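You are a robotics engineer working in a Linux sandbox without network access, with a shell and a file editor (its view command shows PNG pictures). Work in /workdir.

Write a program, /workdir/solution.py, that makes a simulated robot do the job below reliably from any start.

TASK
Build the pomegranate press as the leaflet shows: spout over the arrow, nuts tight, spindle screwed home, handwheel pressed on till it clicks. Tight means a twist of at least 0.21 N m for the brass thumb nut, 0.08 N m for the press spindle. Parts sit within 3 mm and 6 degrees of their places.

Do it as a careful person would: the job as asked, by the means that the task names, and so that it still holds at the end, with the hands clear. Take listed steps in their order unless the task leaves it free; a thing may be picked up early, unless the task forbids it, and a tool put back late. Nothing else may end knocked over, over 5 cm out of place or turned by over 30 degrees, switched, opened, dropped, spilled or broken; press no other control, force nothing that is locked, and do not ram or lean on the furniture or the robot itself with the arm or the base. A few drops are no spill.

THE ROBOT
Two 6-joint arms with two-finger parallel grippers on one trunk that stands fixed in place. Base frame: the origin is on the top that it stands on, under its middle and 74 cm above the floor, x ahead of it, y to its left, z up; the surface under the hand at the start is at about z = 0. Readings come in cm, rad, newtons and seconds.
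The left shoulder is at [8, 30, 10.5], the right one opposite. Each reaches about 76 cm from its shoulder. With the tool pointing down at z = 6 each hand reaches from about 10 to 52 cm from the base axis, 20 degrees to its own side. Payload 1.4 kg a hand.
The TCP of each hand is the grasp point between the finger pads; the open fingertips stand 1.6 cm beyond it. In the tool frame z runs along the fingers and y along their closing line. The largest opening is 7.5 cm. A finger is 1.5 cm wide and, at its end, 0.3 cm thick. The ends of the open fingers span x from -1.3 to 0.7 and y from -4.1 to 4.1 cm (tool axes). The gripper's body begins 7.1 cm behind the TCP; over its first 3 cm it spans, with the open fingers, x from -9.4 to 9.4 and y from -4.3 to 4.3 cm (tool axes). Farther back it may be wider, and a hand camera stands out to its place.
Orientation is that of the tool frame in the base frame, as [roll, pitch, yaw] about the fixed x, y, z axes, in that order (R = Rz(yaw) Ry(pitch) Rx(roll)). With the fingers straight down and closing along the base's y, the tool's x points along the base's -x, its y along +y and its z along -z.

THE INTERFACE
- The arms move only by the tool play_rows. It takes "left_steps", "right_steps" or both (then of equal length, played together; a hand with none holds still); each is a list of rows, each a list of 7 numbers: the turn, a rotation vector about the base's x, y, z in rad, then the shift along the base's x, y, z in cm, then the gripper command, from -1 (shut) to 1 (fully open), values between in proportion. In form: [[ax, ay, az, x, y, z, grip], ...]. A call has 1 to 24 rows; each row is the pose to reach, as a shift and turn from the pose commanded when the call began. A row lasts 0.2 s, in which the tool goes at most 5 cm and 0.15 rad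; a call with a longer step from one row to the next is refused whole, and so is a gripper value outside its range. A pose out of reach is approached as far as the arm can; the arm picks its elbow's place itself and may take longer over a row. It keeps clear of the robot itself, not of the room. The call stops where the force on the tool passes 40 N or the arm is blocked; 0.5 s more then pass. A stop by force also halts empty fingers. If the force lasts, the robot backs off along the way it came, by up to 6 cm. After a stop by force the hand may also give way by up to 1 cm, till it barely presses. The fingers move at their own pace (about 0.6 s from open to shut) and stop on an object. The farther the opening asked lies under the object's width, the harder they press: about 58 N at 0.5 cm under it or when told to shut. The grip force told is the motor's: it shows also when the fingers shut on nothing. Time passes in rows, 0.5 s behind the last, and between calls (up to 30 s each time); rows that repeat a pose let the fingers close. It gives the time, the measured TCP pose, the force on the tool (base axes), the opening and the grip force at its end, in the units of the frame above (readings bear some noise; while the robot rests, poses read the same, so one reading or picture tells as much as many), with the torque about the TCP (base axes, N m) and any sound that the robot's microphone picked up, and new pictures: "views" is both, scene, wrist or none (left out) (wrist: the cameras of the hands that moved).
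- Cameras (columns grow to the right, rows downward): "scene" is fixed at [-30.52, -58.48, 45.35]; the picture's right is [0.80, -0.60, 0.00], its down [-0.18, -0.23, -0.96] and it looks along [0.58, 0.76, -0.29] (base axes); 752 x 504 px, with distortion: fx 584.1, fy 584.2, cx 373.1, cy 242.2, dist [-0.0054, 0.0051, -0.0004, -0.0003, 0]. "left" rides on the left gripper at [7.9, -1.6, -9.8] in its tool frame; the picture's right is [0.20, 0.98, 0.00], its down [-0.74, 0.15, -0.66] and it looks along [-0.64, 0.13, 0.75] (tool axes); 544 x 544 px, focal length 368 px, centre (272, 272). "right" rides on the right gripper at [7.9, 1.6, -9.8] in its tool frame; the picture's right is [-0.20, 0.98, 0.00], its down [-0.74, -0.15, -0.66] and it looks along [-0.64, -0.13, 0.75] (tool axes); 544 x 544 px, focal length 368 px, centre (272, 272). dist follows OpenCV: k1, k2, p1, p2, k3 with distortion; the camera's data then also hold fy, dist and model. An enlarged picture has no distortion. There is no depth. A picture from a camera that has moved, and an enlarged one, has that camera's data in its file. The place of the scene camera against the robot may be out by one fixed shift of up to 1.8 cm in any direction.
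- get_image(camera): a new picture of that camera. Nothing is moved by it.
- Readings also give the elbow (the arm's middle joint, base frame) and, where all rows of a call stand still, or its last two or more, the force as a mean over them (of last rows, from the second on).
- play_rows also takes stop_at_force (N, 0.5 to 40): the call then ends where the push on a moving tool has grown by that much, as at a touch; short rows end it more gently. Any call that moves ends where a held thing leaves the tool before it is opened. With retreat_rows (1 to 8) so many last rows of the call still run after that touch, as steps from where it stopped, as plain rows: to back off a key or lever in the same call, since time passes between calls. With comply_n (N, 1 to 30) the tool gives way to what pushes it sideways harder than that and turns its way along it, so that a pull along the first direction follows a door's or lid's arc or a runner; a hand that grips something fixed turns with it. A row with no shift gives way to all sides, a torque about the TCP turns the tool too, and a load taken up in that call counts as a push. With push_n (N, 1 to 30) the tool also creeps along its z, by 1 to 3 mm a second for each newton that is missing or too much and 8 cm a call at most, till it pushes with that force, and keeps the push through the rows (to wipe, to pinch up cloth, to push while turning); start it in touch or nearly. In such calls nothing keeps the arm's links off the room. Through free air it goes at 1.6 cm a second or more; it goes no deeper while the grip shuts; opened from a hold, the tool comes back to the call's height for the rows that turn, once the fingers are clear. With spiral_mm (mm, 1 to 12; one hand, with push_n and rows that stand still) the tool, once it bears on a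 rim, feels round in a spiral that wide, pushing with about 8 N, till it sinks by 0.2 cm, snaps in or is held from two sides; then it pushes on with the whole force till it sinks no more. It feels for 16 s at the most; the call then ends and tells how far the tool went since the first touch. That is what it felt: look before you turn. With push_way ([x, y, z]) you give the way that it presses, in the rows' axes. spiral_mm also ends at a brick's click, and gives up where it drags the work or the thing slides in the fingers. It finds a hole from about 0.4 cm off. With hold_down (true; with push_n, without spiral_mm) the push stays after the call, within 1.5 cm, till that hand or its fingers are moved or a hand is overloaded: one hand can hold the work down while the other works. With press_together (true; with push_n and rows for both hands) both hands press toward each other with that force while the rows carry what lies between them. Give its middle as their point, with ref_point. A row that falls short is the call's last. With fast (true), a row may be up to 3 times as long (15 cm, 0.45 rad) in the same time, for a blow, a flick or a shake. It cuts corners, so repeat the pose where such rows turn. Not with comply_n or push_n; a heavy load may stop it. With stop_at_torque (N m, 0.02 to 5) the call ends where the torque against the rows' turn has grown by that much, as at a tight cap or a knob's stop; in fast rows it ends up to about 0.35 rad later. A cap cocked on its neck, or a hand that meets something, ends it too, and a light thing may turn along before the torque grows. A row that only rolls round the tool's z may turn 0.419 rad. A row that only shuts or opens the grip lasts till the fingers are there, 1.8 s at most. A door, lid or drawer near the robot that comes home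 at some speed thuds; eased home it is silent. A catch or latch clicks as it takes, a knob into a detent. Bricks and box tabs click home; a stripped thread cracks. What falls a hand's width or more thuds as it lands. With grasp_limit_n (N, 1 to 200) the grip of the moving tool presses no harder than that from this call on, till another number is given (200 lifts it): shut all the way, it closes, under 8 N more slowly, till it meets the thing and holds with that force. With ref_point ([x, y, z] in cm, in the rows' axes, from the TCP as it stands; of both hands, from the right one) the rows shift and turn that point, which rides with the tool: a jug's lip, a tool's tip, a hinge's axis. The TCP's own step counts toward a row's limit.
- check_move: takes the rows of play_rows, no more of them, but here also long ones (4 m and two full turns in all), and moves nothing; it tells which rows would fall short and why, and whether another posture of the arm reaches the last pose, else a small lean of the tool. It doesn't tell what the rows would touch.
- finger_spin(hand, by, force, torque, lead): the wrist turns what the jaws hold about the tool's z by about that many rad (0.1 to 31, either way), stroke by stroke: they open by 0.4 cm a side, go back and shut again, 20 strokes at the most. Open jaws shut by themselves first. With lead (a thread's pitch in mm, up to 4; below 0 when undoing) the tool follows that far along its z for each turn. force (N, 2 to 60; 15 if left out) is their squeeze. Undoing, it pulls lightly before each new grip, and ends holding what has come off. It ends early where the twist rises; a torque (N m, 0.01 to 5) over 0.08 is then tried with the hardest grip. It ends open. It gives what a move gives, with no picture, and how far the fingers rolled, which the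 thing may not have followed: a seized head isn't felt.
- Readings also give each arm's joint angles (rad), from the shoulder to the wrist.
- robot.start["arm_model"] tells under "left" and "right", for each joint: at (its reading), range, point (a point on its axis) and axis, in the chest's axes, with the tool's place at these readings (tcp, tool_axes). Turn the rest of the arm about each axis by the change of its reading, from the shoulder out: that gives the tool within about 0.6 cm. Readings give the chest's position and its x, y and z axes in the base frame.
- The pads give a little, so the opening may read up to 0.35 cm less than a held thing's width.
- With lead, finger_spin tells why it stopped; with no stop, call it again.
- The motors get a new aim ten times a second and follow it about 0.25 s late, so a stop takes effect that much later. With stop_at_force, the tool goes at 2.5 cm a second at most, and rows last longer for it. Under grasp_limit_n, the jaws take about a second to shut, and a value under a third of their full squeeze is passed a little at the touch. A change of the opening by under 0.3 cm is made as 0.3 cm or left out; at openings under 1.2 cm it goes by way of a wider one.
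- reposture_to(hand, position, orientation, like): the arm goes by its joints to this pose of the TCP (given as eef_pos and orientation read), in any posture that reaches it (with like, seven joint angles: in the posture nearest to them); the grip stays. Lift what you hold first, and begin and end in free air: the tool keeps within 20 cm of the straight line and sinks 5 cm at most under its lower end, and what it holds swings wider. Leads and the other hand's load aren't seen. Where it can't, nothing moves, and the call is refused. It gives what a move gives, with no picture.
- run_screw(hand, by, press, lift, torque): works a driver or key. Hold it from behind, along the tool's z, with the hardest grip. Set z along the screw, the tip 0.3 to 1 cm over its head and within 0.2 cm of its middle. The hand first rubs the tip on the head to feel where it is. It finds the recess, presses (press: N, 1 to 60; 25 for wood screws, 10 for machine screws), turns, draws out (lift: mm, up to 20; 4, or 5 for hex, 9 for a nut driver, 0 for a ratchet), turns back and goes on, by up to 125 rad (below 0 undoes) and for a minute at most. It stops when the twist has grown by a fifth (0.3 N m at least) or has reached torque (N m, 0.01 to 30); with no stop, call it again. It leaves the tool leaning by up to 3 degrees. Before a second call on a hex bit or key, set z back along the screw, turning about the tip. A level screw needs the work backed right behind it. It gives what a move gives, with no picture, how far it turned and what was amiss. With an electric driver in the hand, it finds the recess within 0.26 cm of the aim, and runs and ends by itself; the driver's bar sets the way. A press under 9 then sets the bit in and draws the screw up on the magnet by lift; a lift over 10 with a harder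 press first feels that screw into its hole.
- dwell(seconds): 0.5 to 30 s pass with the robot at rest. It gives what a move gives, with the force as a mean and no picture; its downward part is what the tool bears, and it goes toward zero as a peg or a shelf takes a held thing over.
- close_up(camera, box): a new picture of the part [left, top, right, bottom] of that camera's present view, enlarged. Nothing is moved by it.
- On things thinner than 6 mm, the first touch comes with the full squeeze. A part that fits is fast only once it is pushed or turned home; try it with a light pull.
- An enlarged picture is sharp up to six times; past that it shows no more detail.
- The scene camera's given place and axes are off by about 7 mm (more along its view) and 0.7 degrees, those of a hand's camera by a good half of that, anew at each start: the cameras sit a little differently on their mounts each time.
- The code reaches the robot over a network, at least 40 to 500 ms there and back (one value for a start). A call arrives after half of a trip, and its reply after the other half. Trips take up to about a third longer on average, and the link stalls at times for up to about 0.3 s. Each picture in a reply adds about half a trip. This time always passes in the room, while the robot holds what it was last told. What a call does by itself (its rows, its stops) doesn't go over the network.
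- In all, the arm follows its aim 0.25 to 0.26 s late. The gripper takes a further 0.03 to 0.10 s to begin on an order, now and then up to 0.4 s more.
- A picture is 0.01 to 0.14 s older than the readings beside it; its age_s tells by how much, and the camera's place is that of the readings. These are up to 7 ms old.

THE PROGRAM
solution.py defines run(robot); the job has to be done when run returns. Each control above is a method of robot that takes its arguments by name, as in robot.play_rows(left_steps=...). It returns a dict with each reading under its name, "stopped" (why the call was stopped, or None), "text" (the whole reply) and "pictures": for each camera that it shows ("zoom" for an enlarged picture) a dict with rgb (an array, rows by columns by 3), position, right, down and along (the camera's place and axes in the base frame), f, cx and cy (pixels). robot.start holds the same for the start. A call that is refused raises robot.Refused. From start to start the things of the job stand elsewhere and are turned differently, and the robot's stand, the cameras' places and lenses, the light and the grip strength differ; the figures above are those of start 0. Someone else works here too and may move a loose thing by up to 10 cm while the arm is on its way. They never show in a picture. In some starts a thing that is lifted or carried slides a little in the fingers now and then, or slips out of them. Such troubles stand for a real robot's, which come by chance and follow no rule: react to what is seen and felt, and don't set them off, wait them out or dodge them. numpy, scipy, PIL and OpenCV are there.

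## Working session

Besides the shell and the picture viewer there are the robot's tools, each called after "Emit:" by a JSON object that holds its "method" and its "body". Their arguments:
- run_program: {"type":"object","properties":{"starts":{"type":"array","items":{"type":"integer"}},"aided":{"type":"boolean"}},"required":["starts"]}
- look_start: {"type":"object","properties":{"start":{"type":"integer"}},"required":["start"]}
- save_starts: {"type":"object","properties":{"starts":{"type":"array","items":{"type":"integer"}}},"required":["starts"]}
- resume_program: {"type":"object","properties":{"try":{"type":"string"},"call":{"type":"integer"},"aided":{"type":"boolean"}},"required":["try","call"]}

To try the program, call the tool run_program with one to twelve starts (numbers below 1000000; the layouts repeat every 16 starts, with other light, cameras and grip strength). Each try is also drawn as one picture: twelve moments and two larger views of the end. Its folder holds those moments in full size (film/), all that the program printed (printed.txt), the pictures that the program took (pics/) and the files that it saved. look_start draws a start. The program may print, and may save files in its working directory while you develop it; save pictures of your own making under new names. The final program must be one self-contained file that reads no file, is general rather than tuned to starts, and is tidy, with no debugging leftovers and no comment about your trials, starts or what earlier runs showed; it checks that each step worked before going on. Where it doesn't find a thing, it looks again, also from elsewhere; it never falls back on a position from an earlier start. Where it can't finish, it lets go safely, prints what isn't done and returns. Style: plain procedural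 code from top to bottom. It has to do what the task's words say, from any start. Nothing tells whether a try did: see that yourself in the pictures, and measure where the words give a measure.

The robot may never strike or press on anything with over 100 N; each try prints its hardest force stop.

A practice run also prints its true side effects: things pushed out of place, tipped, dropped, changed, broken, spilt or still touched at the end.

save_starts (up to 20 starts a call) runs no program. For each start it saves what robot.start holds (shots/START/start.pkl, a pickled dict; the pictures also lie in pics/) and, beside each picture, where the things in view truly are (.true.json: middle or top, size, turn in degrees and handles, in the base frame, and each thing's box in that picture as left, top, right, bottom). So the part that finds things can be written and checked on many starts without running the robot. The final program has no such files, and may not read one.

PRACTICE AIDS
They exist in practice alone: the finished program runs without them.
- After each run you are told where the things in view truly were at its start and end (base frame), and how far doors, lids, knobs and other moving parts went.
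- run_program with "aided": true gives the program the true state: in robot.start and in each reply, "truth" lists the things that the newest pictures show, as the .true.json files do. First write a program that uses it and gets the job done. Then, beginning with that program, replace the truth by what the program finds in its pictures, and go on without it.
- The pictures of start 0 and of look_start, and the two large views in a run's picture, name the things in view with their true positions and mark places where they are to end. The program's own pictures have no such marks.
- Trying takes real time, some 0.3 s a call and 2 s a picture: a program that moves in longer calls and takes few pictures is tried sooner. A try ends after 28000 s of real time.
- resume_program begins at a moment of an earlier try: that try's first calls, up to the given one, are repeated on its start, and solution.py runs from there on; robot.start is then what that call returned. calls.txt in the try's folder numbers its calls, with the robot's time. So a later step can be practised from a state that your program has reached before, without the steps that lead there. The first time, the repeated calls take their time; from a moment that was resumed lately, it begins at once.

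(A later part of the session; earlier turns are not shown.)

```bash
cd /workdir && cat src/7_handling.py
```

```text
# ---------------------------------------------------------------- planning a move

PLAY = 0.28     # the least gap between an open finger and the part


def grasp_costs(side, thing, pose, grasps, rise):
    """What it costs to hold a thing at this pose, for each grasp and each turn that leaves the thing alike.

    The cost is infinite where the hand cannot come straight down there from rise above.
    """
    kind, (widths, costs) = KINDS[thing["kind"]], np.transpose([grasp[1:] for grasp in grasps])
    tools = pose @ kind["alike"] @ np.array([grasp[0] for grasp in grasps])[:, None]
    joints = joints_for(side, shift(z=np.array([0, 1.5, rise / 2 + 0.75, rise]))[:, None, None] @ tools)
    room = joint_room(joints).min(0)
    least = -0.15 if thing["hand"] else 0.12
    gaps = np.where(room > 0.2 * least + 0.03, 3.0, least)
    for width in set(widths):
        for level in joints:
            open_ = (gaps > least) & (widths == width)[:, None]
            if open_.any():
                own = gaps_to(kind["solids"], pose, *arm_balls(side, level[open_], width + 2 * PLAY))
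                gaps[open_] = np.min([gaps[open_], own + 3 * own.clip(0), clearance(side, level[open_], width + 2 * PLAY, None, [thing])], 0)
    reach = norm(pose[:2, 3] - [6, 30 * SIDES[side]])
    costs = costs[:, None] + 0.25 / (gaps + 0.1).clip(0.03) + 0.05 / room.clip(0.01) + 0.3 * (reach / 45) ** 2
    return np.where(gaps > least, costs, np.inf)


def longest_arcs(costs):
    """For each grasp of a round thing and each turn, through how many steps it can go on clockwise."""
    steps, going = np.zeros(costs.shape, int), np.isfinite(costs)
    for step in range(1, ROUND):
        going = going & np.isfinite(np.roll(costs, step, -1))
        steps += going
    return steps


def goal_costs(side, thing, goal, grasps):
    """As grasp_costs, for a thing's place in the press; a threaded part also needs room to be turned."""
    fitting = FITTINGS[thing["kind"]]
    costs = grasp_costs(side, thing, goal @ shift(z=fitting["drop"]), grasps, fitting["rise"])
    if fitting["thread"]:
        steps = longest_arcs(costs)
        costs = np.where(steps >= 4, costs + 12 / (steps.clip(max=12) + 1), np.inf)
    return costs


def stopovers(thing):
    """Poses in which a thing could be put down: where it is and where other parts have been taken from."""
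    kind, poses = KINDS[thing["kind"]], []
    rests = [rest for rest in kind["rests"][thing["kind"] == "spindle":] if thing["kind"] != "plunger" or rest[2, 2] > 0.9]
    for place in [thing.get("home", middle_of(thing["kind"], thing["pose"]))] + WORLD["spots"]:
        for rest in rests:
            for yaw in np.arange(0, 360, 360 if kind["folds"] > 4 and abs(rest[2, 2]) > 0.9 else 60) * DEG:
                pose = shift(*place[:2]) @ turn(2, yaw) @ shift(*-carry(rest, kind["middle"][None])[0, :2]) @ rest
                centres = carry(pose, kind["balls"][None, :, :3])
                if min(gaps_to(solids, at, centres, kind["balls"][:, 3]) for solids, at in obstacles([thing])) > 0.6:
                    poses.append(pose)
    return poses


def plan(thing, goal):
    """Chooses the hand, the grasp and the thing's turn for it, and a stopover if one grasp won't do.

    Without a goal the thing is only to be put aside.
    """
    grasps, rise = GRASPS[thing["kind"]], FITTINGS[thing["kind"]]["lift"]
    taking = np.array([grasp_costs(side, thing, thing["pose"], grasps, rise) for side in SIDES])
    if not np.isfinite(taking).any():
        raise Trouble("the hand cannot get at the " + thing["kind"])
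    options = [(np.full(taking.shape, np.inf), None)]
    if goal is not None:
        giving = np.array([goal_costs(side, thing, goal, grasps).min(1) for side in SIDES])
        options = [(taking + giving[..., None], None)]
    if goal is None or options[0][0].min() > taking.min() + giving.min() + 3:
        for stop in stopovers(thing):
            there = np.array([grasp_costs(side, thing, stop, grasps, rise).min(1) for side in SIDES])
            options.append((taking + there[..., None] + (0 if goal is None else (there + giving).min()), stop))
    costs, stop = min(options, key=lambda option: option[0].min())
    if not np.isfinite(costs).any():
        raise Trouble("no grasp takes the " + thing["kind"] + " to its place")
    side, grasp, alike = np.unravel_index(np.argmin(costs), costs.shape)
    note("plan", thing["kind"], side, costs.min(), taking.min(), "grasp", untwist(grasps[grasp][0] @ DOWN), stop is not None and stop[:3, 3])  #DBG
    return list(SIDES)[side], grasps[grasp], KINDS[thing["kind"]]["alike"][alike], stop


def headroom(side, tool, opening, load, least):
    """The lowest height over a tool pose, from least on, at which hand and load are well clear."""
    heights = np.arange(least, least + 12, 0.5)
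    joints = joints_for(side, shift(z=heights) @ tool)
    count = max(1, np.argmin(np.r_[joint_room(joints) > 0.03, False]))
    gaps = clearance(side, np.nan_to_num(joints[:count]), opening, load)
    return heights[np.argmax(gaps.clip(max=1.6) - 0.05 * heights[:count])]


def widest_opening(side, thing, tool, width, most):
    """The widest opening, with a play of at most so much, that leaves the fingers room on their other side too."""
    joints = joints_for(side, shift(z=np.array([0, 1.0, 2.5])) @ tool)
    joints, kind = joints[joint_room(joints) > -0.1], KINDS[thing["kind"]]

    def room(play):
        own = gaps_to(kind["solids"], pose_of(thing) if not thing["hand"] else tool @ thing["pose"],
                      *arm_balls(side, joints, width + 2 * play))
        return np.minimum(own, clearance(side, joints, width + 2 * play, None, [thing])).min(initial=3) + 0.2 * play

    return width + 2 * max(np.arange(0.2, most + 0.01, 0.05), key=room)


# ---------------------------------------------------------------- taking and giving

def relabel(thing, alike):
    """Describes a thing by another of its frames that leave it alike."""
    tie(thing, thing["pose"] @ alike, adjoint(inv(alike)) @ own_rates(thing["first"]), thing["hand"])


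def slip(thing, scale):
    """Covariance of a held thing's sliding and turning between the pads."""
    rates = adjoint(inv(thing["pose"])) * np.array([0.4 * DEG, 2 * DEG, 0.5 * DEG, 0.1, 0.01, 0.1]) * scale
    return rates @ rates.T


def watch_load(side):
    """Takes a picture and follows the held thing, even if it has slid; raises if the fingers are empty."""
    thing = ARMS[side]["load"]
    if ARMS[side]["opening"] < thing["width"] - min(0.6, 0.75 * thing["width"]):
        ARMS[side]["load"] = None
        thing.update(pose=pose_of(thing), hand=None, lost=True)
        raise Trouble("the " + thing["kind"] + " has slipped out of the fingers")
    shot = observe(side, thing, slip(thing, 0.35))
    return shot["there"] or fit_thing(shot, thing, slip(thing, 5))


def pick(side, thing, grasp, alike):
    """Comes down on a thing, correcting by pictures, grips it and lifts it."""
    relabel(thing, alike)
    offset, width, _ = grasp
    opening = widest_opening(side, thing, thing["pose"] @ offset, width, 1.0)
    height = headroom(side, thing["pose"] @ offset, opening, None, 3.0)
    travel(side, joints_for(side, shift(z=height) @ thing["pose"] @ offset), opening)
    if not observe(side, thing, spread_of(thing["pose"], 0.3, 3, 0.2, 0.02))["there"]:
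        thing["doubt"] = True
        raise Trouble("the " + thing["kind"] + " is not where it was")
    for height in [lower for lower in (4.0, 2.0) if lower < height - 0.9]:
        settle(side, shift(z=height) @ thing["pose"] @ offset, 0.2)
        observe(side, thing)
    settle(side, shift(z=height - 0.3) @ thing["pose"] @ offset, 0.1)
    settle(side, thing["pose"] @ offset, 0.12, 0.7)
    observe(side, thing)
    settle(side, thing["pose"] @ offset, 0.12, 0.7)
    note("before grip", untwist(inv(tool_at(side)) @ thing["pose"] @ offset))  #DBG
    grip(side, thing, grasp)
    place = thing.setdefault("home", middle_of(thing["kind"], pose_of(thing)))
    glide(side, shift(z=2.2) @ tool_at(side), 0.6, touch=True)
    fade_wobble(side, 0.8)
    ARMS[side]["lead_cov"][:, 0, 0] += (0.3 * DEG) ** 2
    watch_load(side)
    note("in hand", untwist(thing["pose"] @ offset), ARMS[side]["opening"])  #DBG
    glide(side, shift(z=headroom(side, tool_at(side), width, load_of(side), 0.5)) @ tool_at(side))
    if place[2] < 2 and KINDS[thing["kind"]]["radius"] > 5:
        WORLD["spots"].append(place)


def grip(side, thing, grasp):
    """Shuts the fingers on a thing; the pads square it up."""
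    offset, width, _ = grasp
    error = untwist(inv(tool_at(side)) @ thing["pose"] @ offset) * [0, 1, 0, 1, 0, 1]
    held = set_grip(side, 0)
    if not width - min(0.6, 0.75 * width) < held < width + 0.5:
        set_grip(side, width + 2 * PLAY)
        thing["doubt"] = True
        raise Trouble("the fingers have not got the " + thing["kind"])
    set_pose(thing, twist(error) @ inv(offset), np.zeros((6, 6)), side)
    loosen(thing, slip(thing, 1.5) + spread_of(np.eye(4), 1, 1, 0.03, 0.03))
    ARMS[side]["load"], thing["width"] = thing, width


def release(side, anchor, offset):
    """Opens the fingers over a thing's place and lifts the hand clear."""
    thing = ARMS[side]["load"]
    opening = widest_opening(side, thing, tool_at(side), thing["width"], 0.7)
    set_grip(side, opening)
    ARMS[side]["load"] = None
    tie(thing, anchor["pose"] @ offset, adjoint(inv(offset)) @ own_rates(anchor["first"]))
    loosen(thing, spread_of(thing["pose"], 2, 3, 0.15, 0.15))
    lift_clear(side)


def lift_clear(side):
    """Lifts the hand straight up till it is clear of what it has been at."""
    glide(side, shift(z=headroom(side, tool_at(side), ARMS[side]["opening"], load_of(side), 1.5)) @ tool_at(side), 0.9, touch=True)


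def error_of(thing, goal):
    """The thing's twist from its goal, in the goal's frame."""
    errors = untwist(inv(goal) @ pose_of(thing) @ KINDS[thing["kind"]]["alike"])
    error = errors[np.argmin(norm(errors[:, :3], axis=1))]
    return error * [1, 1, KINDS[thing["kind"]]["folds"] != ROUND, 1, 1, 1]


def line_up(side, anchor, offset, within):
    """Brings the held thing to a pose against the anchor, looking and correcting till it is that near."""
    thing = ARMS[side]["load"]
    for _ in range(3):
        settle(side, anchor["pose"] @ offset @ inv(thing["pose"]), within, 0.8, thing["pose"][:3, 3])
        watch_load(side)
        error = error_of(thing, anchor["pose"] @ offset)
        note("line up", error[:3] / DEG, error[3:], true_near(thing))  #DBG
        if norm(error[3:5]) < 1.3 * within and abs(error[5]) < 0.2 and norm(error[:3]) < 1.5 * DEG:
            break


def come_over(side, anchor, offset, costs, entry):
    """Carries the held thing to just over its place; gives the place in the turn that suits the hand."""
    thing = ARMS[side]["load"]
    if not np.isfinite(costs).any():
        raise Trouble("the " + thing["kind"] + " sits badly in the hand")
    offset = offset @ KINDS[thing["kind"]]["alike"][np.argmin(costs)]
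    tool = anchor["pose"] @ offset @ inv(thing["pose"])
    height = headroom(side, tool, thing["width"], load_of(side), entry + 1.2)
    travel(side, joints_for(side, shift(z=height) @ tool))
    watch_load(side)
    line_up(side, anchor, shift(z=height) @ offset, 0.15)
    line_up(side, anchor, shift(z=entry + 0.35) @ offset, 0.07)
    return offset


def sink(side, anchor, offset, depth):
    """Lowers the held thing to its place and aims depth beyond it; gives how high it has stayed."""
    thing = ARMS[side]["load"]
    glide(side, anchor["pose"] @ shift(z=-depth) @ offset @ inv(thing["pose"]), 0.3, touch=True)
    error = error_of(thing, anchor["pose"] @ offset)
    note("sink", depth, error[:3] / DEG, error[3:], true_near(thing))  #DBG
    return error[5]


def feel_round(side, anchor, offset, radius):
    """Presses the held thing lightly on the rim that it bears on and circles outward; gives how high it has stayed."""
    thing, parts = ARMS[side]["load"], np.linspace(0, 1, 44)
    height = error_of(thing, anchor["pose"] @ offset)[5]
    radii, angles = radius * np.minimum(parts * 1.2 + 0.1, (1 - parts) * 8).clip(max=1), parts * 8 * np.pi
    moves = shift(radii * np.cos(angles), radii * np.sin(angles), height - 0.5) @ turn(2, 2 * DEG * np.sin(0.7 * angles) * (parts < 0.9))
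    play(side, joints_for(side, anchor["pose"] @ offset @ moves @ inv(thing["pose"])))
    error = error_of(thing, anchor["pose"] @ offset)
    note("feel", radius, error[:3] / DEG, error[3:], true_near(thing))  #DBG
    return error[5]


def insert(side, anchor, offset):
    """Lowers the held thing into its place, feeling for the way in where it bears on a rim."""
    thing = ARMS[side]["load"]
    fitting = FITTINGS[thing["kind"]]
    offset, entry = shift(z=fitting["drop"]) @ offset, fitting["entry"] - fitting["drop"]
    mouth = max(entry - 0.7, 0)
    for radius in (0.25, 0.35, 0.5):
        height = sink(side, anchor, shift(z=mouth) @ offset, 0.1) + mouth
        if height > mouth + 0.3:
            height = feel_round(side, anchor, offset, radius)
        if height < mouth + 0.45:
            height = sink(side, anchor, offset, 0.3)
            if height > 0.2:
                height = min(feel_round(side, anchor, offset, radius), sink(side, anchor, offset, 0.5))
            if height < 0.42:
                sink(side, anchor, shift(z=height) @ offset, 0)
                return
        loosen(thing, slip(thing, 1))
        glide(side, shift(z=entry + 0.5 - height) @ tool_at(side), 0.6, touch=True)
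        line_up(side, anchor, shift(z=entry + 0.35) @ offset, 0.07)
    raise Trouble("the " + thing["kind"] + " does not go into its place")
```

```bash
cd /workdir && cat src/8_assembly.py dev/e7.py dev/hooks.py dev/off.py dev/mk.py
```

```text
# ---------------------------------------------------------------- the steps

def confirm(thing):
    """Looks from other sides whether a thing is about where it is thought to be."""
    return any(observe(side, thing, spread_of(thing["pose"], 2, 5, 0.3, 0.2))["there"]
               for side in close_looks(thing, 20, (20, 35)))


def locate(thing):
    """Finds a thing that is lost or in doubt: where it was, then near there, then all over the table."""
    kind = thing["kind"]
    if not thing["lost"] and (not thing.pop("doubt", False) or confirm(thing)):
        return
    WORLD["decoys"] = []
    if thing["pose"][:3, 3].any() and inspect(thing, rests_of(kind, True), 12):
        return
    for slant in (0, 25):
        if search([thing], round_the_base((36, 18, 0, -18, -36), (-14, 2, 18)), 32, slant, True):
            return
    raise Trouble("the " + kind + " is not to be found")


def set_down(side, pose):
    """Puts the held thing down on the table."""
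    thing, base = ARMS[side]["load"], things_of("base")[0]
    costs = grasp_costs(side, thing, pose, held_grasp(thing), FITTINGS[thing["kind"]]["lift"])[0]
    offset = come_over(side, base, inv(base["pose"]) @ pose, costs, 0.5)
    sink(side, base, offset, 0.2)
    release(side, base, offset)
    thing["doubt"] = not observe(side, thing)["there"]


def held_grasp(thing):
    return [(inv(thing["pose"]), thing["width"], 0)]


def get_rid_of_load(side):
    """Puts what a hand still holds down at the best free spot."""
    thing = ARMS[side]["load"]
    lift_clear(side)
    stops = stopovers(thing)
    costs = [grasp_costs(side, thing, stop, held_grasp(thing), FITTINGS[thing["kind"]]["lift"]).min() for stop in stops]
    if not np.isfinite(costs).any():
        raise Trouble("there is no room to put the " + thing["kind"] + " down")
    set_down(side, stops[np.argmin(costs)])


def move_aside(thing):
    locate(thing)
    side, grasp, alike, stop = plan(thing, None)
    pick(side, thing, grasp, alike)
    set_down(side, stop)


def neighbours(thing, gap):
    """The nuts and spindles that lie within this gap of a thing."""
    return [other for other in things_of("nut") + things_of("spindle") if other is not thing and not other["placed"]
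            and gaps_to(KINDS[thing["kind"]]["solids"], thing["pose"], carry(other["pose"], KINDS[other["kind"]]["balls"][None, :, :3]),
                        KINDS[other["kind"]]["balls"][:, 3])[0] < gap]


def bring(thing, anchor, offset):
    """Takes a thing to just over its place, with a new grip on the way if need be; gives the hand and the place."""
    for other in neighbours(thing, 0.4):
        if middle_of(other["kind"], other["pose"])[2] > middle_of(thing["kind"], thing["pose"])[2] + 1.2:
            move_aside(other)
    for _ in range(3):
        locate(thing)
        side, grasp, alike, stop = plan(thing, anchor["pose"] @ offset)
        pick(side, thing, grasp, alike)
        if stop is None:
            costs = goal_costs(side, thing, anchor["pose"] @ offset, held_grasp(thing))[0]
            return side, come_over(side, anchor, offset, costs, FITTINGS[thing["kind"]]["entry"])
        set_down(side, stop)
    raise Trouble("no grasp takes the " + thing["kind"] + " to its place")


def in_place(side, thing, anchor, offset):
    """Checks in a picture that a thing sits in its place."""
    if not (observe(side, thing)["there"] or confirm(thing)):
        thing["lost"] = True
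        return False
    error = error_of(thing, anchor["pose"] @ offset)
    note("RESULT", thing["kind"], error[:3] / DEG, error[3:], true_near(thing), true_near(anchor))  #DBG
    return norm(error[3:]) < 0.28 and norm(error[:3]) < 5 * DEG


def set_in(thing, anchor, offset):
    """Sets a part into its place."""
    side, offset = bring(thing, anchor, offset)
    insert(side, anchor, offset)
    release(side, anchor, offset)
    if not in_place(side, thing, anchor, offset):
        raise Trouble("the " + thing["kind"] + " does not sit in its place")


def persist(step, thing, anchor, offset):
    """Does a step; after a failure it frees the hands and tries again."""
    if thing["placed"]:  #DBG
        return  #DBG
    for tries_left in range(1, -1, -1):
        try:
            for side in SIDES:
                if ARMS[side]["load"]:
                    get_rid_of_load(side)
            step(thing, anchor, offset)
            thing["placed"] = True
            dump(thing["kind"])  #DBG
            return
        except Trouble as trouble:
            note("TROUBLE", trouble)  #DBG
            print(len(LOG), trouble)  #DBG
            if not tries_left:
                raise
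def run(robot):
    if RESUME: restore(robot, *RESUME)
    else:
        begin(robot)
        try: survey()
        finally: listing(); dump('survey'); print(NOTES[-2])
    base, pan, floor, hoop, plunger, bar = (things_of(k)[0] for k in ('base', 'pan', 'floor', 'hoop', 'plunger', 'bar'))
    persist(set_in, pan, base, shift(z=4))
    persist(set_in, floor, pan, shift(z=0.3))
    slots = sorted(SLOTS, key=lambda s: -(floor['pose'] @ s)[0, 3])
    for stave, slot in zip([t for t in THINGS if t['kind']=='stave'], slots): persist(set_in, stave, floor, slot @ shift(z=0.5))
    persist(set_in, hoop, floor, shift(z=6.55))
    persist(set_in, plunger, floor, shift(z=1.75))
    persist(set_in, bar, base, shift(z=16))
    for washer, post in zip(things_of('washer'), POSTS): persist(set_in, washer, base, post @ shift(z=17.57))
import pickle, time, traceback, copy
LOG = []
USUAL = ('taken', 't', 'stopped', 'text', 'pictures', 'truth')
NOTES = []
CANDS = []
def note(*a):
    with np.printoptions(precision=2, suppress=True, linewidth=200):
        NOTES.append('%d: ' % (len(LOG) + OFFSET[0]) + ' '.join(('%.2f' % x if isinstance(x, (float, np.floating)) else str(x)) for x in a))
class Spy:
    def __init__(s, robot): s.r = robot; s.start = robot.start; s.Refused = robot.Refused
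    def __getattr__(s, name):
        def f(**kw):
            r = getattr(s.r, name)(**kw)
            LOG.append(dict(name=name, kw=kw, r={k: (v if k != 'pictures' else {a: {c: d for c, d in b.items() if c != 'rgb'} for a, b in v.items()}) for k, v in r.items() if k != 'text' or r.get('stopped') or 'out of reach' in v}))
            if r.get('stopped'): note('STOP', name, r['stopped'])
            for k in r:
                if k not in USUAL and not k.startswith(('left_', 'right_', 'chest')) and 'allow a turn' not in k: note('SAYS', k, r[k])
            return r
        return f
def hooked(inner):
    def run(robot):
        t0 = time.process_time()
        try: inner(Spy(robot))
        except Exception: print(traceback.format_exc()[-300:]); NOTES.append(traceback.format_exc()); dump('crash')
        print('calls', len(LOG), 'cpu %.0f' % (time.process_time() - t0))
        pickle.dump(dict(log=LOG, start={k: (v if k != 'pictures' else {a: {c: d for c, d in b.items() if c != 'rgb'} for a, b in v.items()}) for k, v in robot.start.items()}), open('log.pkl', 'wb'))
        open('notes.txt', 'w').write('\n'.join(NOTES) + '\n')
    return run
SHOW = dict(on=True, dir='.')
def show(shot, name=None):
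    note('fits', ' '.join('%s%s:%.2f/%d/%.1f' % ('' if t else '!', k[:5], f['share'], f['count'], f['surprise']) for k, t, f in shot.get('fits', [])))
    if not SHOW['on']: return
    im = cv2.resize(shot['colours'].clip(0, 255).astype(np.uint8)[..., ::-1], None, fx=1.5, fy=1.5, interpolation=cv2.INTER_CUBIC)
    for k, t, f in shot.get('fits', []):
        for (u, v), g in zip(f['pixels'], f['there']):
            cv2.circle(im, (int(((u + .5) * 1.5 - .5) * 16), int(((v + .5) * 1.5 - .5) * 16)), 14, ((0, 255, 0) if t else (0, 255, 255)) if g > 0.5 else ((255, 160, 0) if t else (255, 0, 255)), -1, cv2.LINE_AA, 4)
    cv2.imwrite('%s/v%04d.jpg' % (SHOW['dir'], len(LOG) + OFFSET[0]), im, [cv2.IMWRITE_JPEG_QUALITY, 88])
NAME={'juice pan':'pan','basket floor':'floor','oak stave':'stave','basket hoop':'hoop','pressing plunger':'plunger','crossbar':'bar','washer':'washer','brass thumb nut':'nut','press spindle':'spindle','handwheel':'wheel','parts board':'block','stave block':'rack','press base':'base'}
def truth(*kinds):
    for e in LOG[::-1]:
        if e['r'].get('truth'):
            note('TRUTH', '; '.join('%s %s y%s t%s'%(NAME.get(t['name'],t['name']),t.get('centre'),t.get('yaw'),t.get('tilt')) for t in e['r'].get('truth') or [] if NAME.get(t['name']) in kinds)); return
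def dump(tag=''):
    import os
    name='state%04d.pkl'%(len(LOG)+OFFSET[0]); note('DUMP',name,tag)
    pickle.dump(dict(THINGS=THINGS, ARMS={s:{k:v for k,v in a.items() if k!='views'} for s,a in ARMS.items()}, WORLD={k:v for k,v in WORLD.items() if k!='robot'}, tag=tag), open(name,'wb'))
OFFSET=[0]
def restore(robot, blob, call):
    import base64, zlib
    d=pickle.loads(zlib.decompress(base64.b64decode(blob))); OFFSET[0]=call
    THINGS[:]=d['THINGS']; ARMS.update(d['ARMS']); WORLD.update(d['WORLD'],robot=robot)
def listing():
    note('THINGS','; '.join('%s%s %.1f %.1f %.1f a%.0f%s'%('LOST ' if t['lost'] else '',t['kind'],*middle_of(t['kind'],pose_of(t)),np.degrees(np.arctan2(t['pose'][1,0],t['pose'][0,0])),' L' if t['pose'][2,2]<0.9 else '') for t in THINGS if t['kind'] not in('stave','washer','room')), 'pics', sum(e['name']=='get_image' for e in LOG))
def true_near(thing):
    for e in LOG[::-1]:
        if isinstance(e, dict) and e['r'].get('truth'):
            p=middle_of(thing['kind'],pose_of(thing)); ts=[t for t in e['r']['truth'] if NAME.get(t['name'])==thing['kind']]
            if not ts: return ''
            t=min(ts,key=lambda t: norm(p-t['centre'])); return 'T%s y%s t%s'%(t['centre'],t.get('yaw'),t.get('tilt'))
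    return ''
"""offline: load the source, hooks and a saved state"""
import pickle,glob,sys,os,time,numpy as np,base64,zlib
exec(compile(''.join(open(f).read() for f in sorted(glob.glob('/workdir/src/[0-9]*.py')))+open('/workdir/dev/hooks.py').read(),'all','exec'))
np.set_printoptions(precision=2,suppress=True,linewidth=200)
def load(run,call):
    restore(None,base64.b64encode(zlib.compress(open('/workdir/runs/%s/state%04d.pkl'%(run,call),'rb').read())),call)
class Fake:
    """kinematic stand-in: the arm goes where it is told, pictures confirm everything"""
    Refused=RuntimeError
    def __init__(s): s.T={k:ARMS[k]['command'].copy() for k in SIDES}; s.w={k:ARMS[k]['opening'] for k in SIDES}; s.n=0; s.stop=0
    def reply(s):
        r=dict(stopped=None,text=''); LOG.append(dict(name='play',r={}))
        for k,T in s.T.items():
            r[k+'_eef_pos']=T[:3,3].copy(); r[k+'_orientation']=Rotation.from_matrix(T[:3,:3]).as_euler('xyz'); r[k+'_gripper_width']=s.w[k]; r[k+'_joint angles']=np.zeros(7)
            r[k+'_force']=r[k+'_ft_torque']=np.zeros(3)
        return r
    def play_rows(s,**kw):
        for k in SIDES:
            if k+'_steps' in kw:
                a=kw[k+'_steps'][-1]; s.n+=len(kw[k+'_steps']); T=s.T[k].copy(); T[:3,:3]=Rotation.from_rotvec(a[:3]).as_matrix()@T[:3,:3]; T[:3,3]+=a[3:6]; s.T[k]=T; s.w[k]=max((a[6]+1)*3.75,s.stop)
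        return s.reply()
    def reposture_to(s,**kw): return s.reply()
def fake():
    global observe,grip,learn_lead,fit_thing
    F=WORLD['robot']=Fake(); observe=lambda *a,**k: dict(there=True); learn_lead=lambda *a: None; fit_thing=lambda *a: True
    for a in ARMS.values(): a['lead']=np.zeros((6,2))
    real=grip
    def grip(side,thing,grasp): F.stop=grasp[1]; real(side,thing,grasp)
    real_release=release
    def rel(*a): F.stop=0; real_release(*a)
    globals()['release']=rel
    return F
"""mk.py dev|final|EXPERIMENT [run call]: concatenates src/*.py (+dev hooks, +saved state) into solution.py"""
import sys,glob,base64,zlib
text=''.join(open(f).read() for f in sorted(glob.glob('/workdir/src/[0-9]*.py')))
if sys.argv[1]=='final':
    text=''.join(l for l in text.splitlines(True) if '#DBG' not in l)
else:
    text+='\n'+open('/workdir/dev/hooks.py').read()+'\n'
    if len(sys.argv)>2:
        blob=base64.b64encode(zlib.compress(open('/workdir/runs/%s/state%04d.pkl'%(sys.argv[2],int(sys.argv[3])),'rb').read())).decode()
        text+='RESUME=(%r,%d)\n'%(blob,int(sys.argv[3]))
    else: text+='RESUME=None\n'
    if sys.argv[1]!='dev': text+=open(sys.argv[1]).read()
    text+='\nrun = hooked(run)\n'
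open('/workdir/solution.py','w').write(text); compile(text,'solution.py','exec'); print(len(text.splitlines()),'lines')
```

```bash
cd /workdir && cat src/4_vision.py
```

```text
# ---------------------------------------------------------------- edges in pictures

def project(shot, points):
    """Pixels of points that are given in the camera's frame."""
    return points[..., :2] * (shot["f"] / points[..., 2:].clip(1)) + shot["centre"]


def edge_geometry(shot, view, edges):
    """Pixels and normals of edge samples, and how the pixels move with a twist of the model."""
    points = carry(view, edges[:, :3])
    depth = points[:, 2:].clip(1)
    rates = (view[:2, :3] - (points[:, :2] / depth)[:, :, None] * view[2, :3]) * (shot["f"] / depth)[:, :, None]
    normals = unit(np.einsum("nij,nj->ni", rates, edges[:, 3:6]))[:, ::-1] * [1, -1]
    return project(shot, points), normals, np.concatenate([np.cross(edges[:, None, :3], rates), rates], 2)


def edge_maps(shot, blur):
    """For twelve directions, how surely an edge runs near each pixel; a low middle value where nothing is seen."""
    maps = shot["maps"]
    if not maps:
        level = cv2.blur(shot["image"][..., :1], (7, 7))[..., None] + 25
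        across, down = (cv2.Sobel(shot["image"], -1, *order, scale=0.125) / level for order in ((1, 0), (0, 1)))
        xx, yy, xy = (across * across).sum(2), (down * down).sum(2), (across * down).sum(2)
        power = np.array([(xx - yy) * float(np.cos(angle)) + xy * float(2 * np.sin(angle)) - (xx + yy) / 2
                          for angle in np.arange(12) * np.pi / 6]).clip(0)
        maps["raw"] = power / (power + 0.025 ** 2) * shot["open"]
    if blur not in maps:
        kernel = cv2.getStructuringElement(cv2.MORPH_ELLIPSE, (blur | 1, blur | 1))
        maps[blur] = np.array([np.where(shot["open"], cv2.GaussianBlur(cv2.dilate(one, kernel), (0, 0), blur / 2), 0.3)
                               for one in maps["raw"]])
    return maps[blur]


def edge_score(shot, pixels, normals, weights, blur):
    """How well each set of pixels lies on edges with these normals."""
    maps = edge_maps(shot, blur)
    bins = np.rint(np.arctan2(normals[:, 1], normals[:, 0]) * 12 / np.pi).astype(np.int32) % 12
    pixels = (pixels + 0.5).astype(np.int32).clip(0, len(maps[0]) - 1)
    return maps.ravel()[(bins * len(maps[0]) + pixels[..., 1]) * len(maps[0]) + pixels[..., 0]] @ (weights / weights.sum())


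def nearest_edges(shot, pixels, normals, reach):
    """How far along each normal the nearest clear edge lies, and its contrast."""
    ways = np.arange(-reach - 1, reach + 1.01, 0.5)
    line = pixels[:, None] + ways[:, None] * normals[:, None]
    colours = sum(cv2.remap(shot["image"], (line + aside * normals[:, None, ::-1] * [1, -1]).astype(np.float32), None,
                            cv2.INTER_LINEAR, borderMode=cv2.BORDER_REPLICATE) for aside in (-1.5, 0, 1.5)) / 3
    slope = norm(colours[:, 2:] - colours[:, :-2], axis=2) / (colours[..., 0].mean(1, keepdims=True) + 25)
    before, middle, after = slope[:, :-2], slope[:, 1:-1], slope[:, 2:]
    peaks = middle * ((middle >= before) & (middle > after))
    best = np.arange(len(pixels)), np.argmax(np.sqrt(peaks) * np.exp(-0.5 * np.square(ways[2:-2] / (0.6 * reach))), 1)
    bend = np.minimum(before[best] - 2 * middle[best] + after[best], -1e-6)
    return ways[2:-2][best[1]] + 0.25 * ((before[best] - after[best]) / bend).clip(-1, 1), peaks[best]


def search_pose(shot, view, edges, root):
    """Tries many twists of a model (root times unit normal numbers) and narrows down on the best one."""
    edges = edges[np.linspace(0, len(edges) - 1, min(len(edges), 160)).astype(int)]
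    pixels, normals, motion = edge_geometry(shot, view, edges)
    _, sizes, ways = np.linalg.svd((motion @ root).reshape(-1, 6) / np.sqrt(len(edges)), full_matrices=False)
    if sizes[0] < 1.0:
        return np.zeros(6)
    sizes, ways, random = sizes[sizes > 0.25], ways[sizes > 0.25], WORLD["random"]
    motion = (motion @ root @ ways.T).reshape(-1, len(sizes)).astype(np.float32)
    tries = random.normal(0, 1.2, (int(np.clip(100 * sizes[0] * sizes[:3].mean(), 500, 5000)), len(sizes)))
    for blur in [blur for blur in (8, 8, 4, 4, 2, 2, 1, 1) if blur <= max(2, 1.5 * sizes[0])]:
        moved = pixels.astype(np.float32) + (tries.astype(np.float32) @ motion.T).reshape(len(tries), -1, 2)
        scores = edge_score(shot, moved, normals, edges[:, 6], blur) - 0.005 * np.square(tries).sum(1)
        best = tries[np.argsort(-scores)[:max(12, len(tries) // 40)]]
        tries = np.vstack([best, best.repeat(20, 0) + random.normal(0, np.minimum(0.6 * blur / sizes, 0.7), (20 * len(best), len(sizes)))])
    return tries[0] @ ways


def match(shot, view, cov, edges_from):
    """Fits a model's edges to a picture.

    view carries the model into the camera's frame and cov is the covariance of
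    that pose.  Gives the twist found, the edges' information on it, the share
    of the edges that were there, and their number; None if too little is in view.
    """
    edges = edges_from(view)
    if edges[:, 6].sum() < 10:
        return None
    values, vectors = np.linalg.eigh(cov)
    root = vectors * np.sqrt(values.clip(0))
    guess = search_pose(shot, view, edges, root)
    for stage, reach in enumerate((3.5, 3, 2, 2, 2)):
        moved = view @ twist(root @ guess)
        edges = edges_from(moved) if stage == 0 and guess.any() else edges
        if edges[:, 6].sum() < 10:
            return None
        pixels, normals, motion = edge_geometry(shot, moved, edges)
        offsets, contrast = nearest_edges(shot, pixels, normals, reach)
        rates = np.einsum("ni,nij->nj", normals, motion)
        weights = edges[:, 6] * np.square((contrast / 0.06).clip(0, 1) / (1 + np.square(offsets / (0.35 * reach)))) / 0.6 ** 2
        information = rates.T * weights @ rates
        pull = rates.T @ (weights * offsets) + information @ root @ guess
        guess = np.linalg.solve(np.eye(6) + root.T @ information @ root, root.T @ pull)
    there = (contrast / 0.035).clip(0, 1) ** 2 * (np.abs(offsets) < 1.0)
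    return dict(twist=root @ guess, information=information, pull=pull, surprise=norm(guess), pixels=pixels,
                share=there @ edges[:, 6] / edges[:, 6].sum(), count=edges[:, 6].sum(), there=there)


# ---------------------------------------------------------------- the filter

def camera_of(shot):
    return tool_at(shot["side"], shot["joints"]) @ ARMS[shot["side"]]["mount"]


def fade_wobble(side, kept):
    """Keeps only a share of what is known of a hand's wobble."""
    arm, own = ARMS[side], slice(ARMS[side]["first"] + 6, ARMS[side]["first"] + 12)
    arm["wobble"] = arm["wobble"] * kept
    WORLD["cov"][own] *= kept
    WORLD["cov"][:, own] *= kept
    WORLD["cov"][own, own] += np.diag((1 - kept ** 2) * WOBBLE ** 2)


def take_shot(side):
    """Takes a picture with a hand's camera.  The hand's wobble fades with the way gone since the last one."""
    arm, picture = ARMS[side], WORLD["robot"].get_image(camera=side)["pictures"][side]
    place = shift(*(picture["position"] - arm["origin"]))
    place[:3, :3] = Rotation.from_matrix(np.transpose([picture[key] for key in ("right", "down", "along")])).as_matrix()
    joints = inverse(side, place @ inv(MOUNT[side]))
    arm["joints"] = joints if joint_room(joints) > -0.5 else arm["joints"]
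    fade_wobble(side, np.exp(-(norm(arm["joints"] - arm["seen_at"]) / 0.8) ** 1.5 - 0.04))
    arm["seen_at"] = arm["joints"]
    colours = cv2.GaussianBlur(picture["rgb"].astype(np.float32), (0, 0), 0.7)
    shot = dict(side=side, joints=arm["joints"], opening=arm["opening"], f=picture["f"], maps={}, colours=colours,
                centre=np.array([picture["cx"], picture["cy"]]) - 0.5, open=np.ones(colours.shape[:2], bool),
                image=cv2.transform(colours, np.array([[1 / 3, 1 / 3, 1 / 3], [2, -2, 0], [0, 1.5, -1.5]])))
    if arm["opening"] > 7.4 and not arm["load"] and arm.setdefault("finger_fits", 0) < 6:
        fit_fingers(shot)
    grid = np.stack(np.meshgrid(*[np.arange(1.5, len(colours), 4)] * 2), -1).reshape(-1, 2)
    rays = carry(arm["mount"], np.c_[(grid - shot["centre"]) / shot["f"], np.ones(len(grid))] * 30)
    covered = hidden_by_hand(arm["opening"], arm["mount"][:3, 3], rays).reshape(len(colours) // 4, -1).repeat(4, 0).repeat(4, 1)
    shot.update(open=np.pad(~covered[2:-2, 2:-2], 2), maps={}, grey=np.log(np.median(colours[covered], 0) + 5))
    for thing in THINGS:
        if not thing["hand"] and thing["kind"] not in ("base", "room"):
            loosen(thing, spread_of(thing["pose"], 0, 0.1, 0.01, 0))
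    return shot


def hand_rates(side, joints):
    """The tool's twist in its own frame for each of the filter's unknowns."""
    arm, rates = ARMS[side], np.zeros((6, len(WORLD["cov"])))
    rates[:, arm["first"]:arm["first"] + 12] = np.c_[tool_jacobian(side, joints + arm["offsets"]), np.eye(6)]
    return rates


def view_rates(shot, thing):
    """A thing's twist against the camera for each of the filter's unknowns."""
    side, pose = shot["side"], pose_of(thing)
    rates = own_rates(thing["first"]) - adjoint(inv(pose) @ camera_of(shot)) @ own_rates(ARMS[side]["first"] + 12)
    rates -= adjoint(inv(pose) @ tool_at(side, shot["joints"])) @ hand_rates(side, shot["joints"])
    if thing["hand"]:
        rates += adjoint(inv(thing["pose"])) @ hand_rates(thing["hand"], ARMS[thing["hand"]]["joints"])
    return rates


def update(rates, information, pull, blur=0.015):
    """Takes a measurement of a twist into the filter; blur (cm) stands for what the models miss."""
    damping = inv(np.eye(6) + information @ np.diag(np.repeat([blur / 10, blur], 3) ** 2))
    information, pull, cov = damping @ information, damping @ pull, WORLD["cov"]
    gain = cov @ rates.T @ inv(np.eye(6) + information @ rates @ cov @ rates.T)
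    change, cov = gain @ pull, cov - gain @ information @ rates @ cov
    WORLD["cov"] = (cov + cov.T) / 2
    for arm in ARMS.values():
        offsets, wobble, mount = change[arm["first"]:arm["first"] + 18].reshape(3, 6)
        arm.update(offsets=arm["offsets"] + offsets, wobble=arm["wobble"] + wobble, mount=arm["mount"] @ twist(mount))
    for thing in THINGS:
        thing["pose"] = thing["pose"] @ twist(change[thing["first"]:thing["first"] + 6])


def fit_fingers(shot):
    """Finds the camera's place on the hand from the outline of the open fingers."""
    arm, edges = ARMS[shot["side"]], finger_edges()
    rates = -adjoint(arm["mount"]) @ own_rates(arm["first"] + 12)
    fit = match(shot, inv(arm["mount"]), rates @ WORLD["cov"] @ rates.T, lambda view: edges)
    note("fingers", shot["side"], fit["share"], fit["surprise"])  #DBG
    if fit["share"] > 0.7:
        update(rates, fit["information"], fit["pull"])
        arm["finger_fits"] += 1


def seen_by(shot, points, skip=None):
    """Which points (camera frame) lie in the picture with no finger and no known thing before them."""
    camera, pixels = camera_of(shot), project(shot, points)
    seen = (pixels > 4).all(1) & (pixels < len(shot["image"]) - 5).all(1) & (points[:, 2] > 3)
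    mount = ARMS[shot["side"]]["mount"]
    seen[seen] = ~hidden_by_hand(shot["opening"], mount[:3, 3], carry(mount, points[seen]))
    for other in THINGS:
        if other is not skip and not other["lost"] and seen.any():
            frame, kind = inv(pose_of(other)) @ camera, KINDS[other["kind"]]
            middle = carry(inv(frame), kind["middle"][None])[0]
            if other["kind"] == "room" or norm(np.cross(unit(points[seen]), middle), axis=1).min() < kind["radius"] + 0.2:
                seen[seen] = ~hidden_by(kind["solids"], frame[:3, 3], carry(frame, points[seen]), 0.08)
    return seen


def edges_in_view(shot, kind, view, skip=None):
    middle = carry(view, KINDS[kind]["middle"][None])[0]
    if np.abs(middle[:2]).max() > 0.75 * middle[2] + 1.3 * KINDS[kind]["radius"]:
        return np.zeros((0, 7))
    step = min(5.5 * norm(middle) / shot["f"], KINDS[kind]["radius"] / 7)
    edges = model_edges(KINDS[kind]["solids"], inv(view)[:3, 3], step)
    return edges[seen_by(shot, carry(view, edges[:, :3]), skip)]


def tints(shot, points):
    """The colours at points (camera frame), judged against the grey of the gripper."""
    columns, rows = np.moveaxis(np.rint(project(shot, points)).astype(int).clip(0, len(shot["colours"]) - 1), -1, 0)
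    red, green, blue = np.moveaxis(np.log(shot["colours"][rows, columns] + 5) - shot["grey"], -1, 0)
    return np.stack([red - green, green - blue, green], -1), shot["open"][rows, columns]


def has_colour(kind, colours):
    low, high = np.transpose(KINDS[kind]["colour"])
    return ((colours > low) & (colours < high)).all(-1)


def colour_fits(shot, kind, view, skip=None):
    """Whether a model's pixels have its colour."""
    points = carry(view, KINDS[kind]["skin"])
    points = points[seen_by(shot, points - 0.7 * unit(points), skip)]
    WORLD["colour"] = np.median(tints(shot, points)[0], 0) if len(points) else None  #DBG
    return len(points) > 0 and has_colour(kind, np.median(tints(shot, points)[0], 0))


def fit_thing(shot, thing, extra=0):
    """Fits one thing and, if it is there, takes it into the filter.  None if it is out of view.

    extra is a covariance by which it may have moved unseen.
    """
    rates, view = view_rates(shot, thing), inv(camera_of(shot)) @ pose_of(thing)
    free = np.array([1, 1, KINDS[thing["kind"]]["folds"] != ROUND, 1, 1, 1])
    cov = rates @ WORLD["cov"] @ rates.T + extra * np.outer(free, free)
    fit = match(shot, view, cov, lambda view: edges_in_view(shot, thing["kind"], view, thing))
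    if fit is None:
        return None
    there = fit["share"] > KINDS[thing["kind"]]["share"] + 3 / fit["count"] and fit["surprise"] < 5.5
    if there and np.trace(cov[3:, 3:]) > 0.5:
        there = colour_fits(shot, thing["kind"], view @ twist(fit["twist"]), thing)
    shot.setdefault("fits", []).append((thing["kind"], there, fit))  #DBG
    if there:
        loosen(thing, extra * np.ones((6, 6)))
        update(rates, fit["information"], fit["pull"])
    if there or fit["count"] > 30:
        thing["misses"] = 0 if there else thing.get("misses", 0) + 1
    return there


def observe(side, focus=None, extra=0):
    """Takes a picture and fits all that it shows, the surest things first.

    The shot tells whether the thing in focus, which may have moved by extra, was there.
    """
    shot = take_shot(side)
    others = [thing for thing in THINGS if thing is not focus and not thing["lost"] and thing["kind"] != "room"
              and thing["hand"] in (None, side)]
    for thing in sorted(others, key=lambda thing: (thing["kind"] != "base", -KINDS[thing["kind"]]["radius"])):
        fit_thing(shot, thing)
    shot["there"] = focus and fit_thing(shot, focus, extra)
    show(shot)  #DBG
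    return shot


# ---------------------------------------------------------------- finding things

def candidates(shot, kind, rest, around, within):
    """Poses in which a kind of thing, resting in this way, would explain edges of the picture; the best first."""
    camera, model, found = inv(camera_of(shot)), KINDS[kind], [np.zeros((0, 5))]
    folds = model["folds"] if abs(rest[2, 2]) > 0.99 else 1
    cells = np.stack(np.meshgrid(np.arange(-10, 75, 9.0), np.arange(-65, 110, 9.0), 0.0), -1).reshape(-1, 3)
    local = carry(camera, cells + [0, 0, model["middle"][2] / 2])
    cells = cells[(np.abs(local[:, :2]).max(1) < 0.74 * local[:, 2] + 4) & (local[:, 1] < 0.45 * local[:, 2] + 4)
                  & (norm(local, axis=1) < 62) & (norm(cells[:, :2] - around[:2], axis=1) < within + 6)]
    from_above = model_edges(model["solids"], inv(rest) @ [0.01, 0.02, 60, 1] @ np.eye(4, 3), model["radius"] / 6)
    for cell in cells:
        pixel = norm(carry(camera, cell[None])) / shot["f"]
        blur = 8 if model["radius"] / pixel > 45 else 4
        ways = np.arange(-4.5, 4.5, 0.85 * blur * pixel)
        moves = np.stack(np.meshgrid(ways, ways, 0.0), -1).reshape(-1, 3)
        steps = (moves @ camera[:3, :3].T).astype(np.float32)
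        turns = 1 if folds == ROUND or kind == "pan" else int(2 * np.pi / folds * model["radius"] / pixel / (1.5 * blur)) + 1
        yaws, scores = np.arange(turns) * 2 * np.pi / folds / turns, []
        for view in camera @ shift(*cell) @ turn(2, yaws) @ rest:
            edges = model_edges(model["solids"], inv(view)[:3, 3], model["radius"] / 6) if turns == 1 else from_above
            points, normals = carry(view, edges[:, :3]).astype(np.float32), edge_geometry(shot, view, edges)[1]
            scores.append(edge_score(shot, project(shot, points + steps[:, None]), normals, edges[:, 6], blur))
        found.append(np.c_[cell + moves, np.max(scores, 0), yaws[np.argmax(scores, 0)]][np.max(scores, 0) > 0.4])
    found, poses, skin = np.vstack(found), [], model["skin"][::len(model["skin"]) // 30 + 1]
    colours, seen = tints(shot, carry(camera @ shift(*found[:, :3].T) @ turn(2, found[:, 4]) @ rest, skin))
    found[:, 3] += 0.4 * ((has_colour(kind, colours) & seen).sum(1) / (seen.sum(1) + 1)).clip(max=0.6)
    while len(found) and len(poses) < 40:
        x, y, _, _, yaw = found[np.argmax(found[:, 3])]
        poses.append(shift(x, y) @ turn(2, yaw) @ rest)
        found = found[norm(found[:, :2] - [x, y], axis=1) > 1.3]
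    return poses


def could_lie(kind, pose):
    """Whether a thing in this pose would rest on something, and not inside the robot or a known thing."""
    balls = KINDS[kind]["balls"]
    centres = carry(pose, balls[:, :3])[:, None]
    gaps = np.min([gaps_to(solids, at, centres, np.zeros(1)) for solids, at in obstacles()], 0)
    return (gaps - balls[:, 3] < -0.35).mean() < 0.12 and (np.minimum(gaps, centres[:, 0, 2]) - balls[:, 3]).min() < 0.45


def turned_round(shot, kind, pose):
    """A part that looks much the same either way round in its other pose; for the pan, where its spout shows."""
    if kind != "pan":
        return [shift(*pose[:3, 3]) @ turn(2, np.pi) @ shift(*-pose[:3, 3]) @ pose]
    poses, scores = pose @ turn(2, np.arange(0, 360, 2) * DEG), []
    for view in inv(camera_of(shot)) @ poses:
        edges = model_edges(KINDS[kind]["solids"], inv(view)[:3, 3], 0.3)
        edges = edges[norm(edges[:, :2], axis=1) > 7.2]
        colours = tints(shot, carry(view, np.array([[0, -7.8, 1], [0, -8.4, 1], [0, -9, 1]])))[0]
        scores.append(len(edges) > 10 and edge_score(shot, *edge_geometry(shot, view, edges)[:2], edges[:, 6], 2)
                      + 0.2 * has_colour(kind, colours).mean())
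    note("spout", max(scores), np.sort(scores)[-10])  #DBG
    return [poses[np.argmax(scores)]] if max(scores) > 0.72 else []


def try_pose(shot, thing, pose):
    """Fits a thing near a guessed pose.  Gives the merit of the fit, the pose found and the fit."""
    kind, model = thing["kind"], KINDS[thing["kind"]]
    set_pose(thing, pose, spread_of(pose, 1.5 if abs(pose[2, 2]) < 0.99 else 0, 30, 5, model["perch"]))
    thing["lost"] = True
    rates, view = view_rates(shot, thing), inv(camera_of(shot)) @ pose
    cov = rates @ WORLD["cov"] @ rates.T
    drift = np.vstack([np.cross(np.eye(3), model["middle"]), np.eye(3)])
    sight = np.cross(unit(inv(view)[:3, 3] - model["middle"]), drift).T
    pinned = np.vstack([sight / 0.4, np.r_[pose[2, :3], 0, 0, 0] * model["radius"] / 0.6])
    cov = cov - cov @ pinned.T @ inv(np.eye(4) + pinned @ cov @ pinned.T) @ pinned @ cov
    fit = match(shot, view, cov, lambda view: edges_in_view(shot, kind, view))
    if not fit or not colour_fits(shot, kind, view @ twist(fit["twist"])) or not could_lie(kind, pose @ twist(fit["twist"])):
        return 0, pose, fit
    whole = model_edges(model["solids"], inv(view)[:3, 3], min(5.5 * norm(view[:3, 3]) / shot["f"], model["radius"] / 7))
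    merit = fit["share"] - 0.4 * max(0, 0.8 - fit["count"] / whole[:, 6].sum()) - 2 / fit["count"] - 0.003 * fit["surprise"] ** 2
    CANDS.append((len(LOG), kind, pose @ twist(fit["twist"]), merit, fit["share"], fit["count"], WORLD["colour"]))  #DBG
    return merit, pose, fit


def detect(shot, thing, rests, around=np.zeros(2), within=200):
    """Looks for a lost thing in a picture; tells whether it is found."""
    kind, camera, tried = thing["kind"], inv(camera_of(shot)), [(0, None, None)]
    for rest in rests:
        poses = [pose for pose in candidates(shot, kind, rest, around, within) if colour_fits(shot, kind, camera @ pose)
                 and not any(name == kind and norm(place - middle_of(kind, pose)) < 2.5 for name, place in WORLD["decoys"])]
        tried += [try_pose(shot, thing, pose) for pose in poses[:4]]
    merit, pose, fit = max(tried, key=lambda one: one[0])
    if merit > 0.4 and KINDS[kind]["folds"] == 1:
        tried = [try_pose(shot, thing, other) for other in turned_round(shot, kind, pose @ twist(fit["twist"]))]
        merit, pose, fit = max(tried + [(merit * (kind != "pan"), pose, fit)], key=lambda one: one[0])
    note("detect", kind, merit, pose is not None and pose[:3, 3]) if merit > 0.5 else None  #DBG
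    if merit < KINDS[kind]["share"] + 0.13:
        return False
    set_pose(thing, pose, spread_of(pose, 1.5 if abs(pose[2, 2]) < 0.99 else 0, 30, 5, KINDS[kind]["perch"]))
    update(view_rates(shot, thing), fit["information"], fit["pull"])
    shot.setdefault("fits", []).append((kind, True, fit))  #DBG
    show(shot)  #DBG
    return True
```

```bash
cd /workdir && cat src/6_survey.py; ls; ls runs shots 2>/dev/null | head -80
```

```text
# ---------------------------------------------------------------- the survey

PARTS = ["full rack", "bar", "pan", "floor", "hoop", "full block", "plunger", "wheel", "nut", "nut", "spindle"]


def rests_of(kind, dropped=False):
    """The ways in which a kind of thing may lie, on the table or on top of other things."""
    rests = KINDS[kind]["rests"] if dropped or kind == "nut" else [KINDS[kind]["rests"][kind == "spindle"]]
    heights = (0, 1.75, 4.0, 4.3, 6.05) if dropped else (0, 1.75) if kind in ("nut", "spindle") else (0,)
    return [shift(z=height) @ rest for height in heights for rest in rests]


def close_looks(thing, distance, slants=(10, 25, 0)):
    """Brings a camera to one view after another of where a thing is thought to be, and yields its hand."""
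    place, avoid = middle_of(thing["kind"], thing["pose"]), np.zeros(3)
    place[2] = min(place[2], thing["pose"][2, 3] + 4)
    shape = moved_by(KINDS[thing["kind"]]["solids"], thing["pose"])
    for slant in slants:
        WORLD["keep_out"] += shape
        try:
            side = look_at(place, distance + 1.2 * KINDS[thing["kind"]]["radius"], slant, avoid)
        finally:
            del WORLD["keep_out"][-len(shape):]
        if side:
            avoid = unit((tool_at(side) @ MOUNT[side])[:3, 3] - place)
            yield side


def inspect(thing, rests, within=4.0):
    """Finds a thing afresh from near by, about where it was thought to be; tells whether it is there."""
    place, before = middle_of(thing["kind"], thing["pose"]), thing["pose"]
    for side in close_looks(thing, 19 + within):
        thing["lost"] = True
        if detect(observe(side), thing, rests, place, within):
            return True
        thing["pose"] = before
    thing["lost"] = True
    return False


def search(things, places, distance, slant=0.0, dropped=False):
    """Looks at one place after another till all the lost things are found; a find counts after a second look."""
    WORLD["decoys"] = []
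    for place in places:
        if not any(thing["lost"] for thing in things):
            break
        side = look_at(np.r_[place[:2], 0.0], distance, slant)
        shot = side and observe(side)
        for thing in [thing for thing in things
                      if shot and thing["lost"] and detect(shot, thing, rests_of(thing["kind"], dropped))]:
            place = middle_of(thing["kind"], thing["pose"])
            if not inspect(thing, rests_of(thing["kind"], dropped)):
                WORLD["decoys"].append((thing["kind"], place))
    return not any(thing["lost"] for thing in things)


def missing(kind):
    thing = add_thing(kind, np.eye(4), np.zeros((6, 6)))
    thing["lost"] = True
    return thing


def round_the_base(across, ahead):
    """Places on the table in rows before and behind the base, as one winding way."""
    places = [(x, y, 0) for k, y in enumerate(ahead) for x in across[::1 - 2 * (k % 2)]]
    return [place for place in carry(things_of("base")[0]["pose"], np.array(places, float))
            if min(norm(place[:2] - [6, 30 * sign]) for sign in SIDES.values()) > 10]


def find_base():
    """Finds the base and turns its frame so that -y is its front, where the arrow is."""
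    base = missing("base")
    WORLD["keep_out"] = [slab(45, 130, 1, -5, 20, at=shift(50)), slab(10, 130, 1, -5, 30, at=shift(68))]
    if not search([base], [(x, y) for x in (35, 22, 48) for y in (25, 5, 50, -15, -40)], 44):
        raise Trouble("the base of the press is not to be found")
    if base["pose"][0, 1] < 0:
        tie(base, base["pose"] @ turn(2, np.pi), adjoint(turn(2, np.pi)) @ own_rates(base["first"]))
    attach(base, "room", np.eye(4), (0, 0, 0, 0))
    WORLD["keep_out"] = [slab(45, 130, 1, -5, 10, at=shift(50))]
    return base


def survey():
    """Lifts the hands and finds all the parts."""
    for side, sign in SIDES.items():
        take_shot(side)
        glide(side, pointing(36, 29.5 * sign, 29, 0, 32), 3.0)
        resync(side)
    base = find_base()
    parts = [missing(kind) for kind in PARTS]
    search(parts, round_the_base((22, -26), (16,)) + round_the_base((-24, 26), (-10,)), 42)
    for ahead, slant in (((24, 8, -12), 0), ((30, 16, 2, -14), 20)):
        search(parts, round_the_base((38, 24, 8, -10, -24, -38), ahead), 32, slant)
    for holder, part, places, spreads in (("rack", "stave", RACK_PLACES, (1, 1, 0.06, 0.03)),
                                          ("block", "washer", BLOCK_PLACES, (0.5, 0, 0.1, 0.03))):
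        for thing in things_of("full " + holder):
            thing["kind"] = holder
            for place in places:
                attach(thing, part, place, spreads)
    WORLD["keep_out"] = []
    return base
__pycache__
dev
pics
runs
shots
solution.py
src
start0
tmp
runs:
002_start1
003_start9
004_start10
004_start8
005_start1
005_start10
006_start10
007_start10
007_start20
007_start25
007_start3
008_start0
008_start2
008_start8
009_start0
010_start17
010_start19
010_start21
010_start22
010_start23
010_start25
010_start26
010_start27
010_start28
010_start29
010_start30
010_start31
011_start32
011_start34
011_start40
012_start32
012_start34
013_start32
013_start34
014_start32
014_start34
015_start32
015_start34
016_start32
016_start34

shots:
0
1
10
11
12
13
14
15
2
3
4
5
6
7
8
9
```

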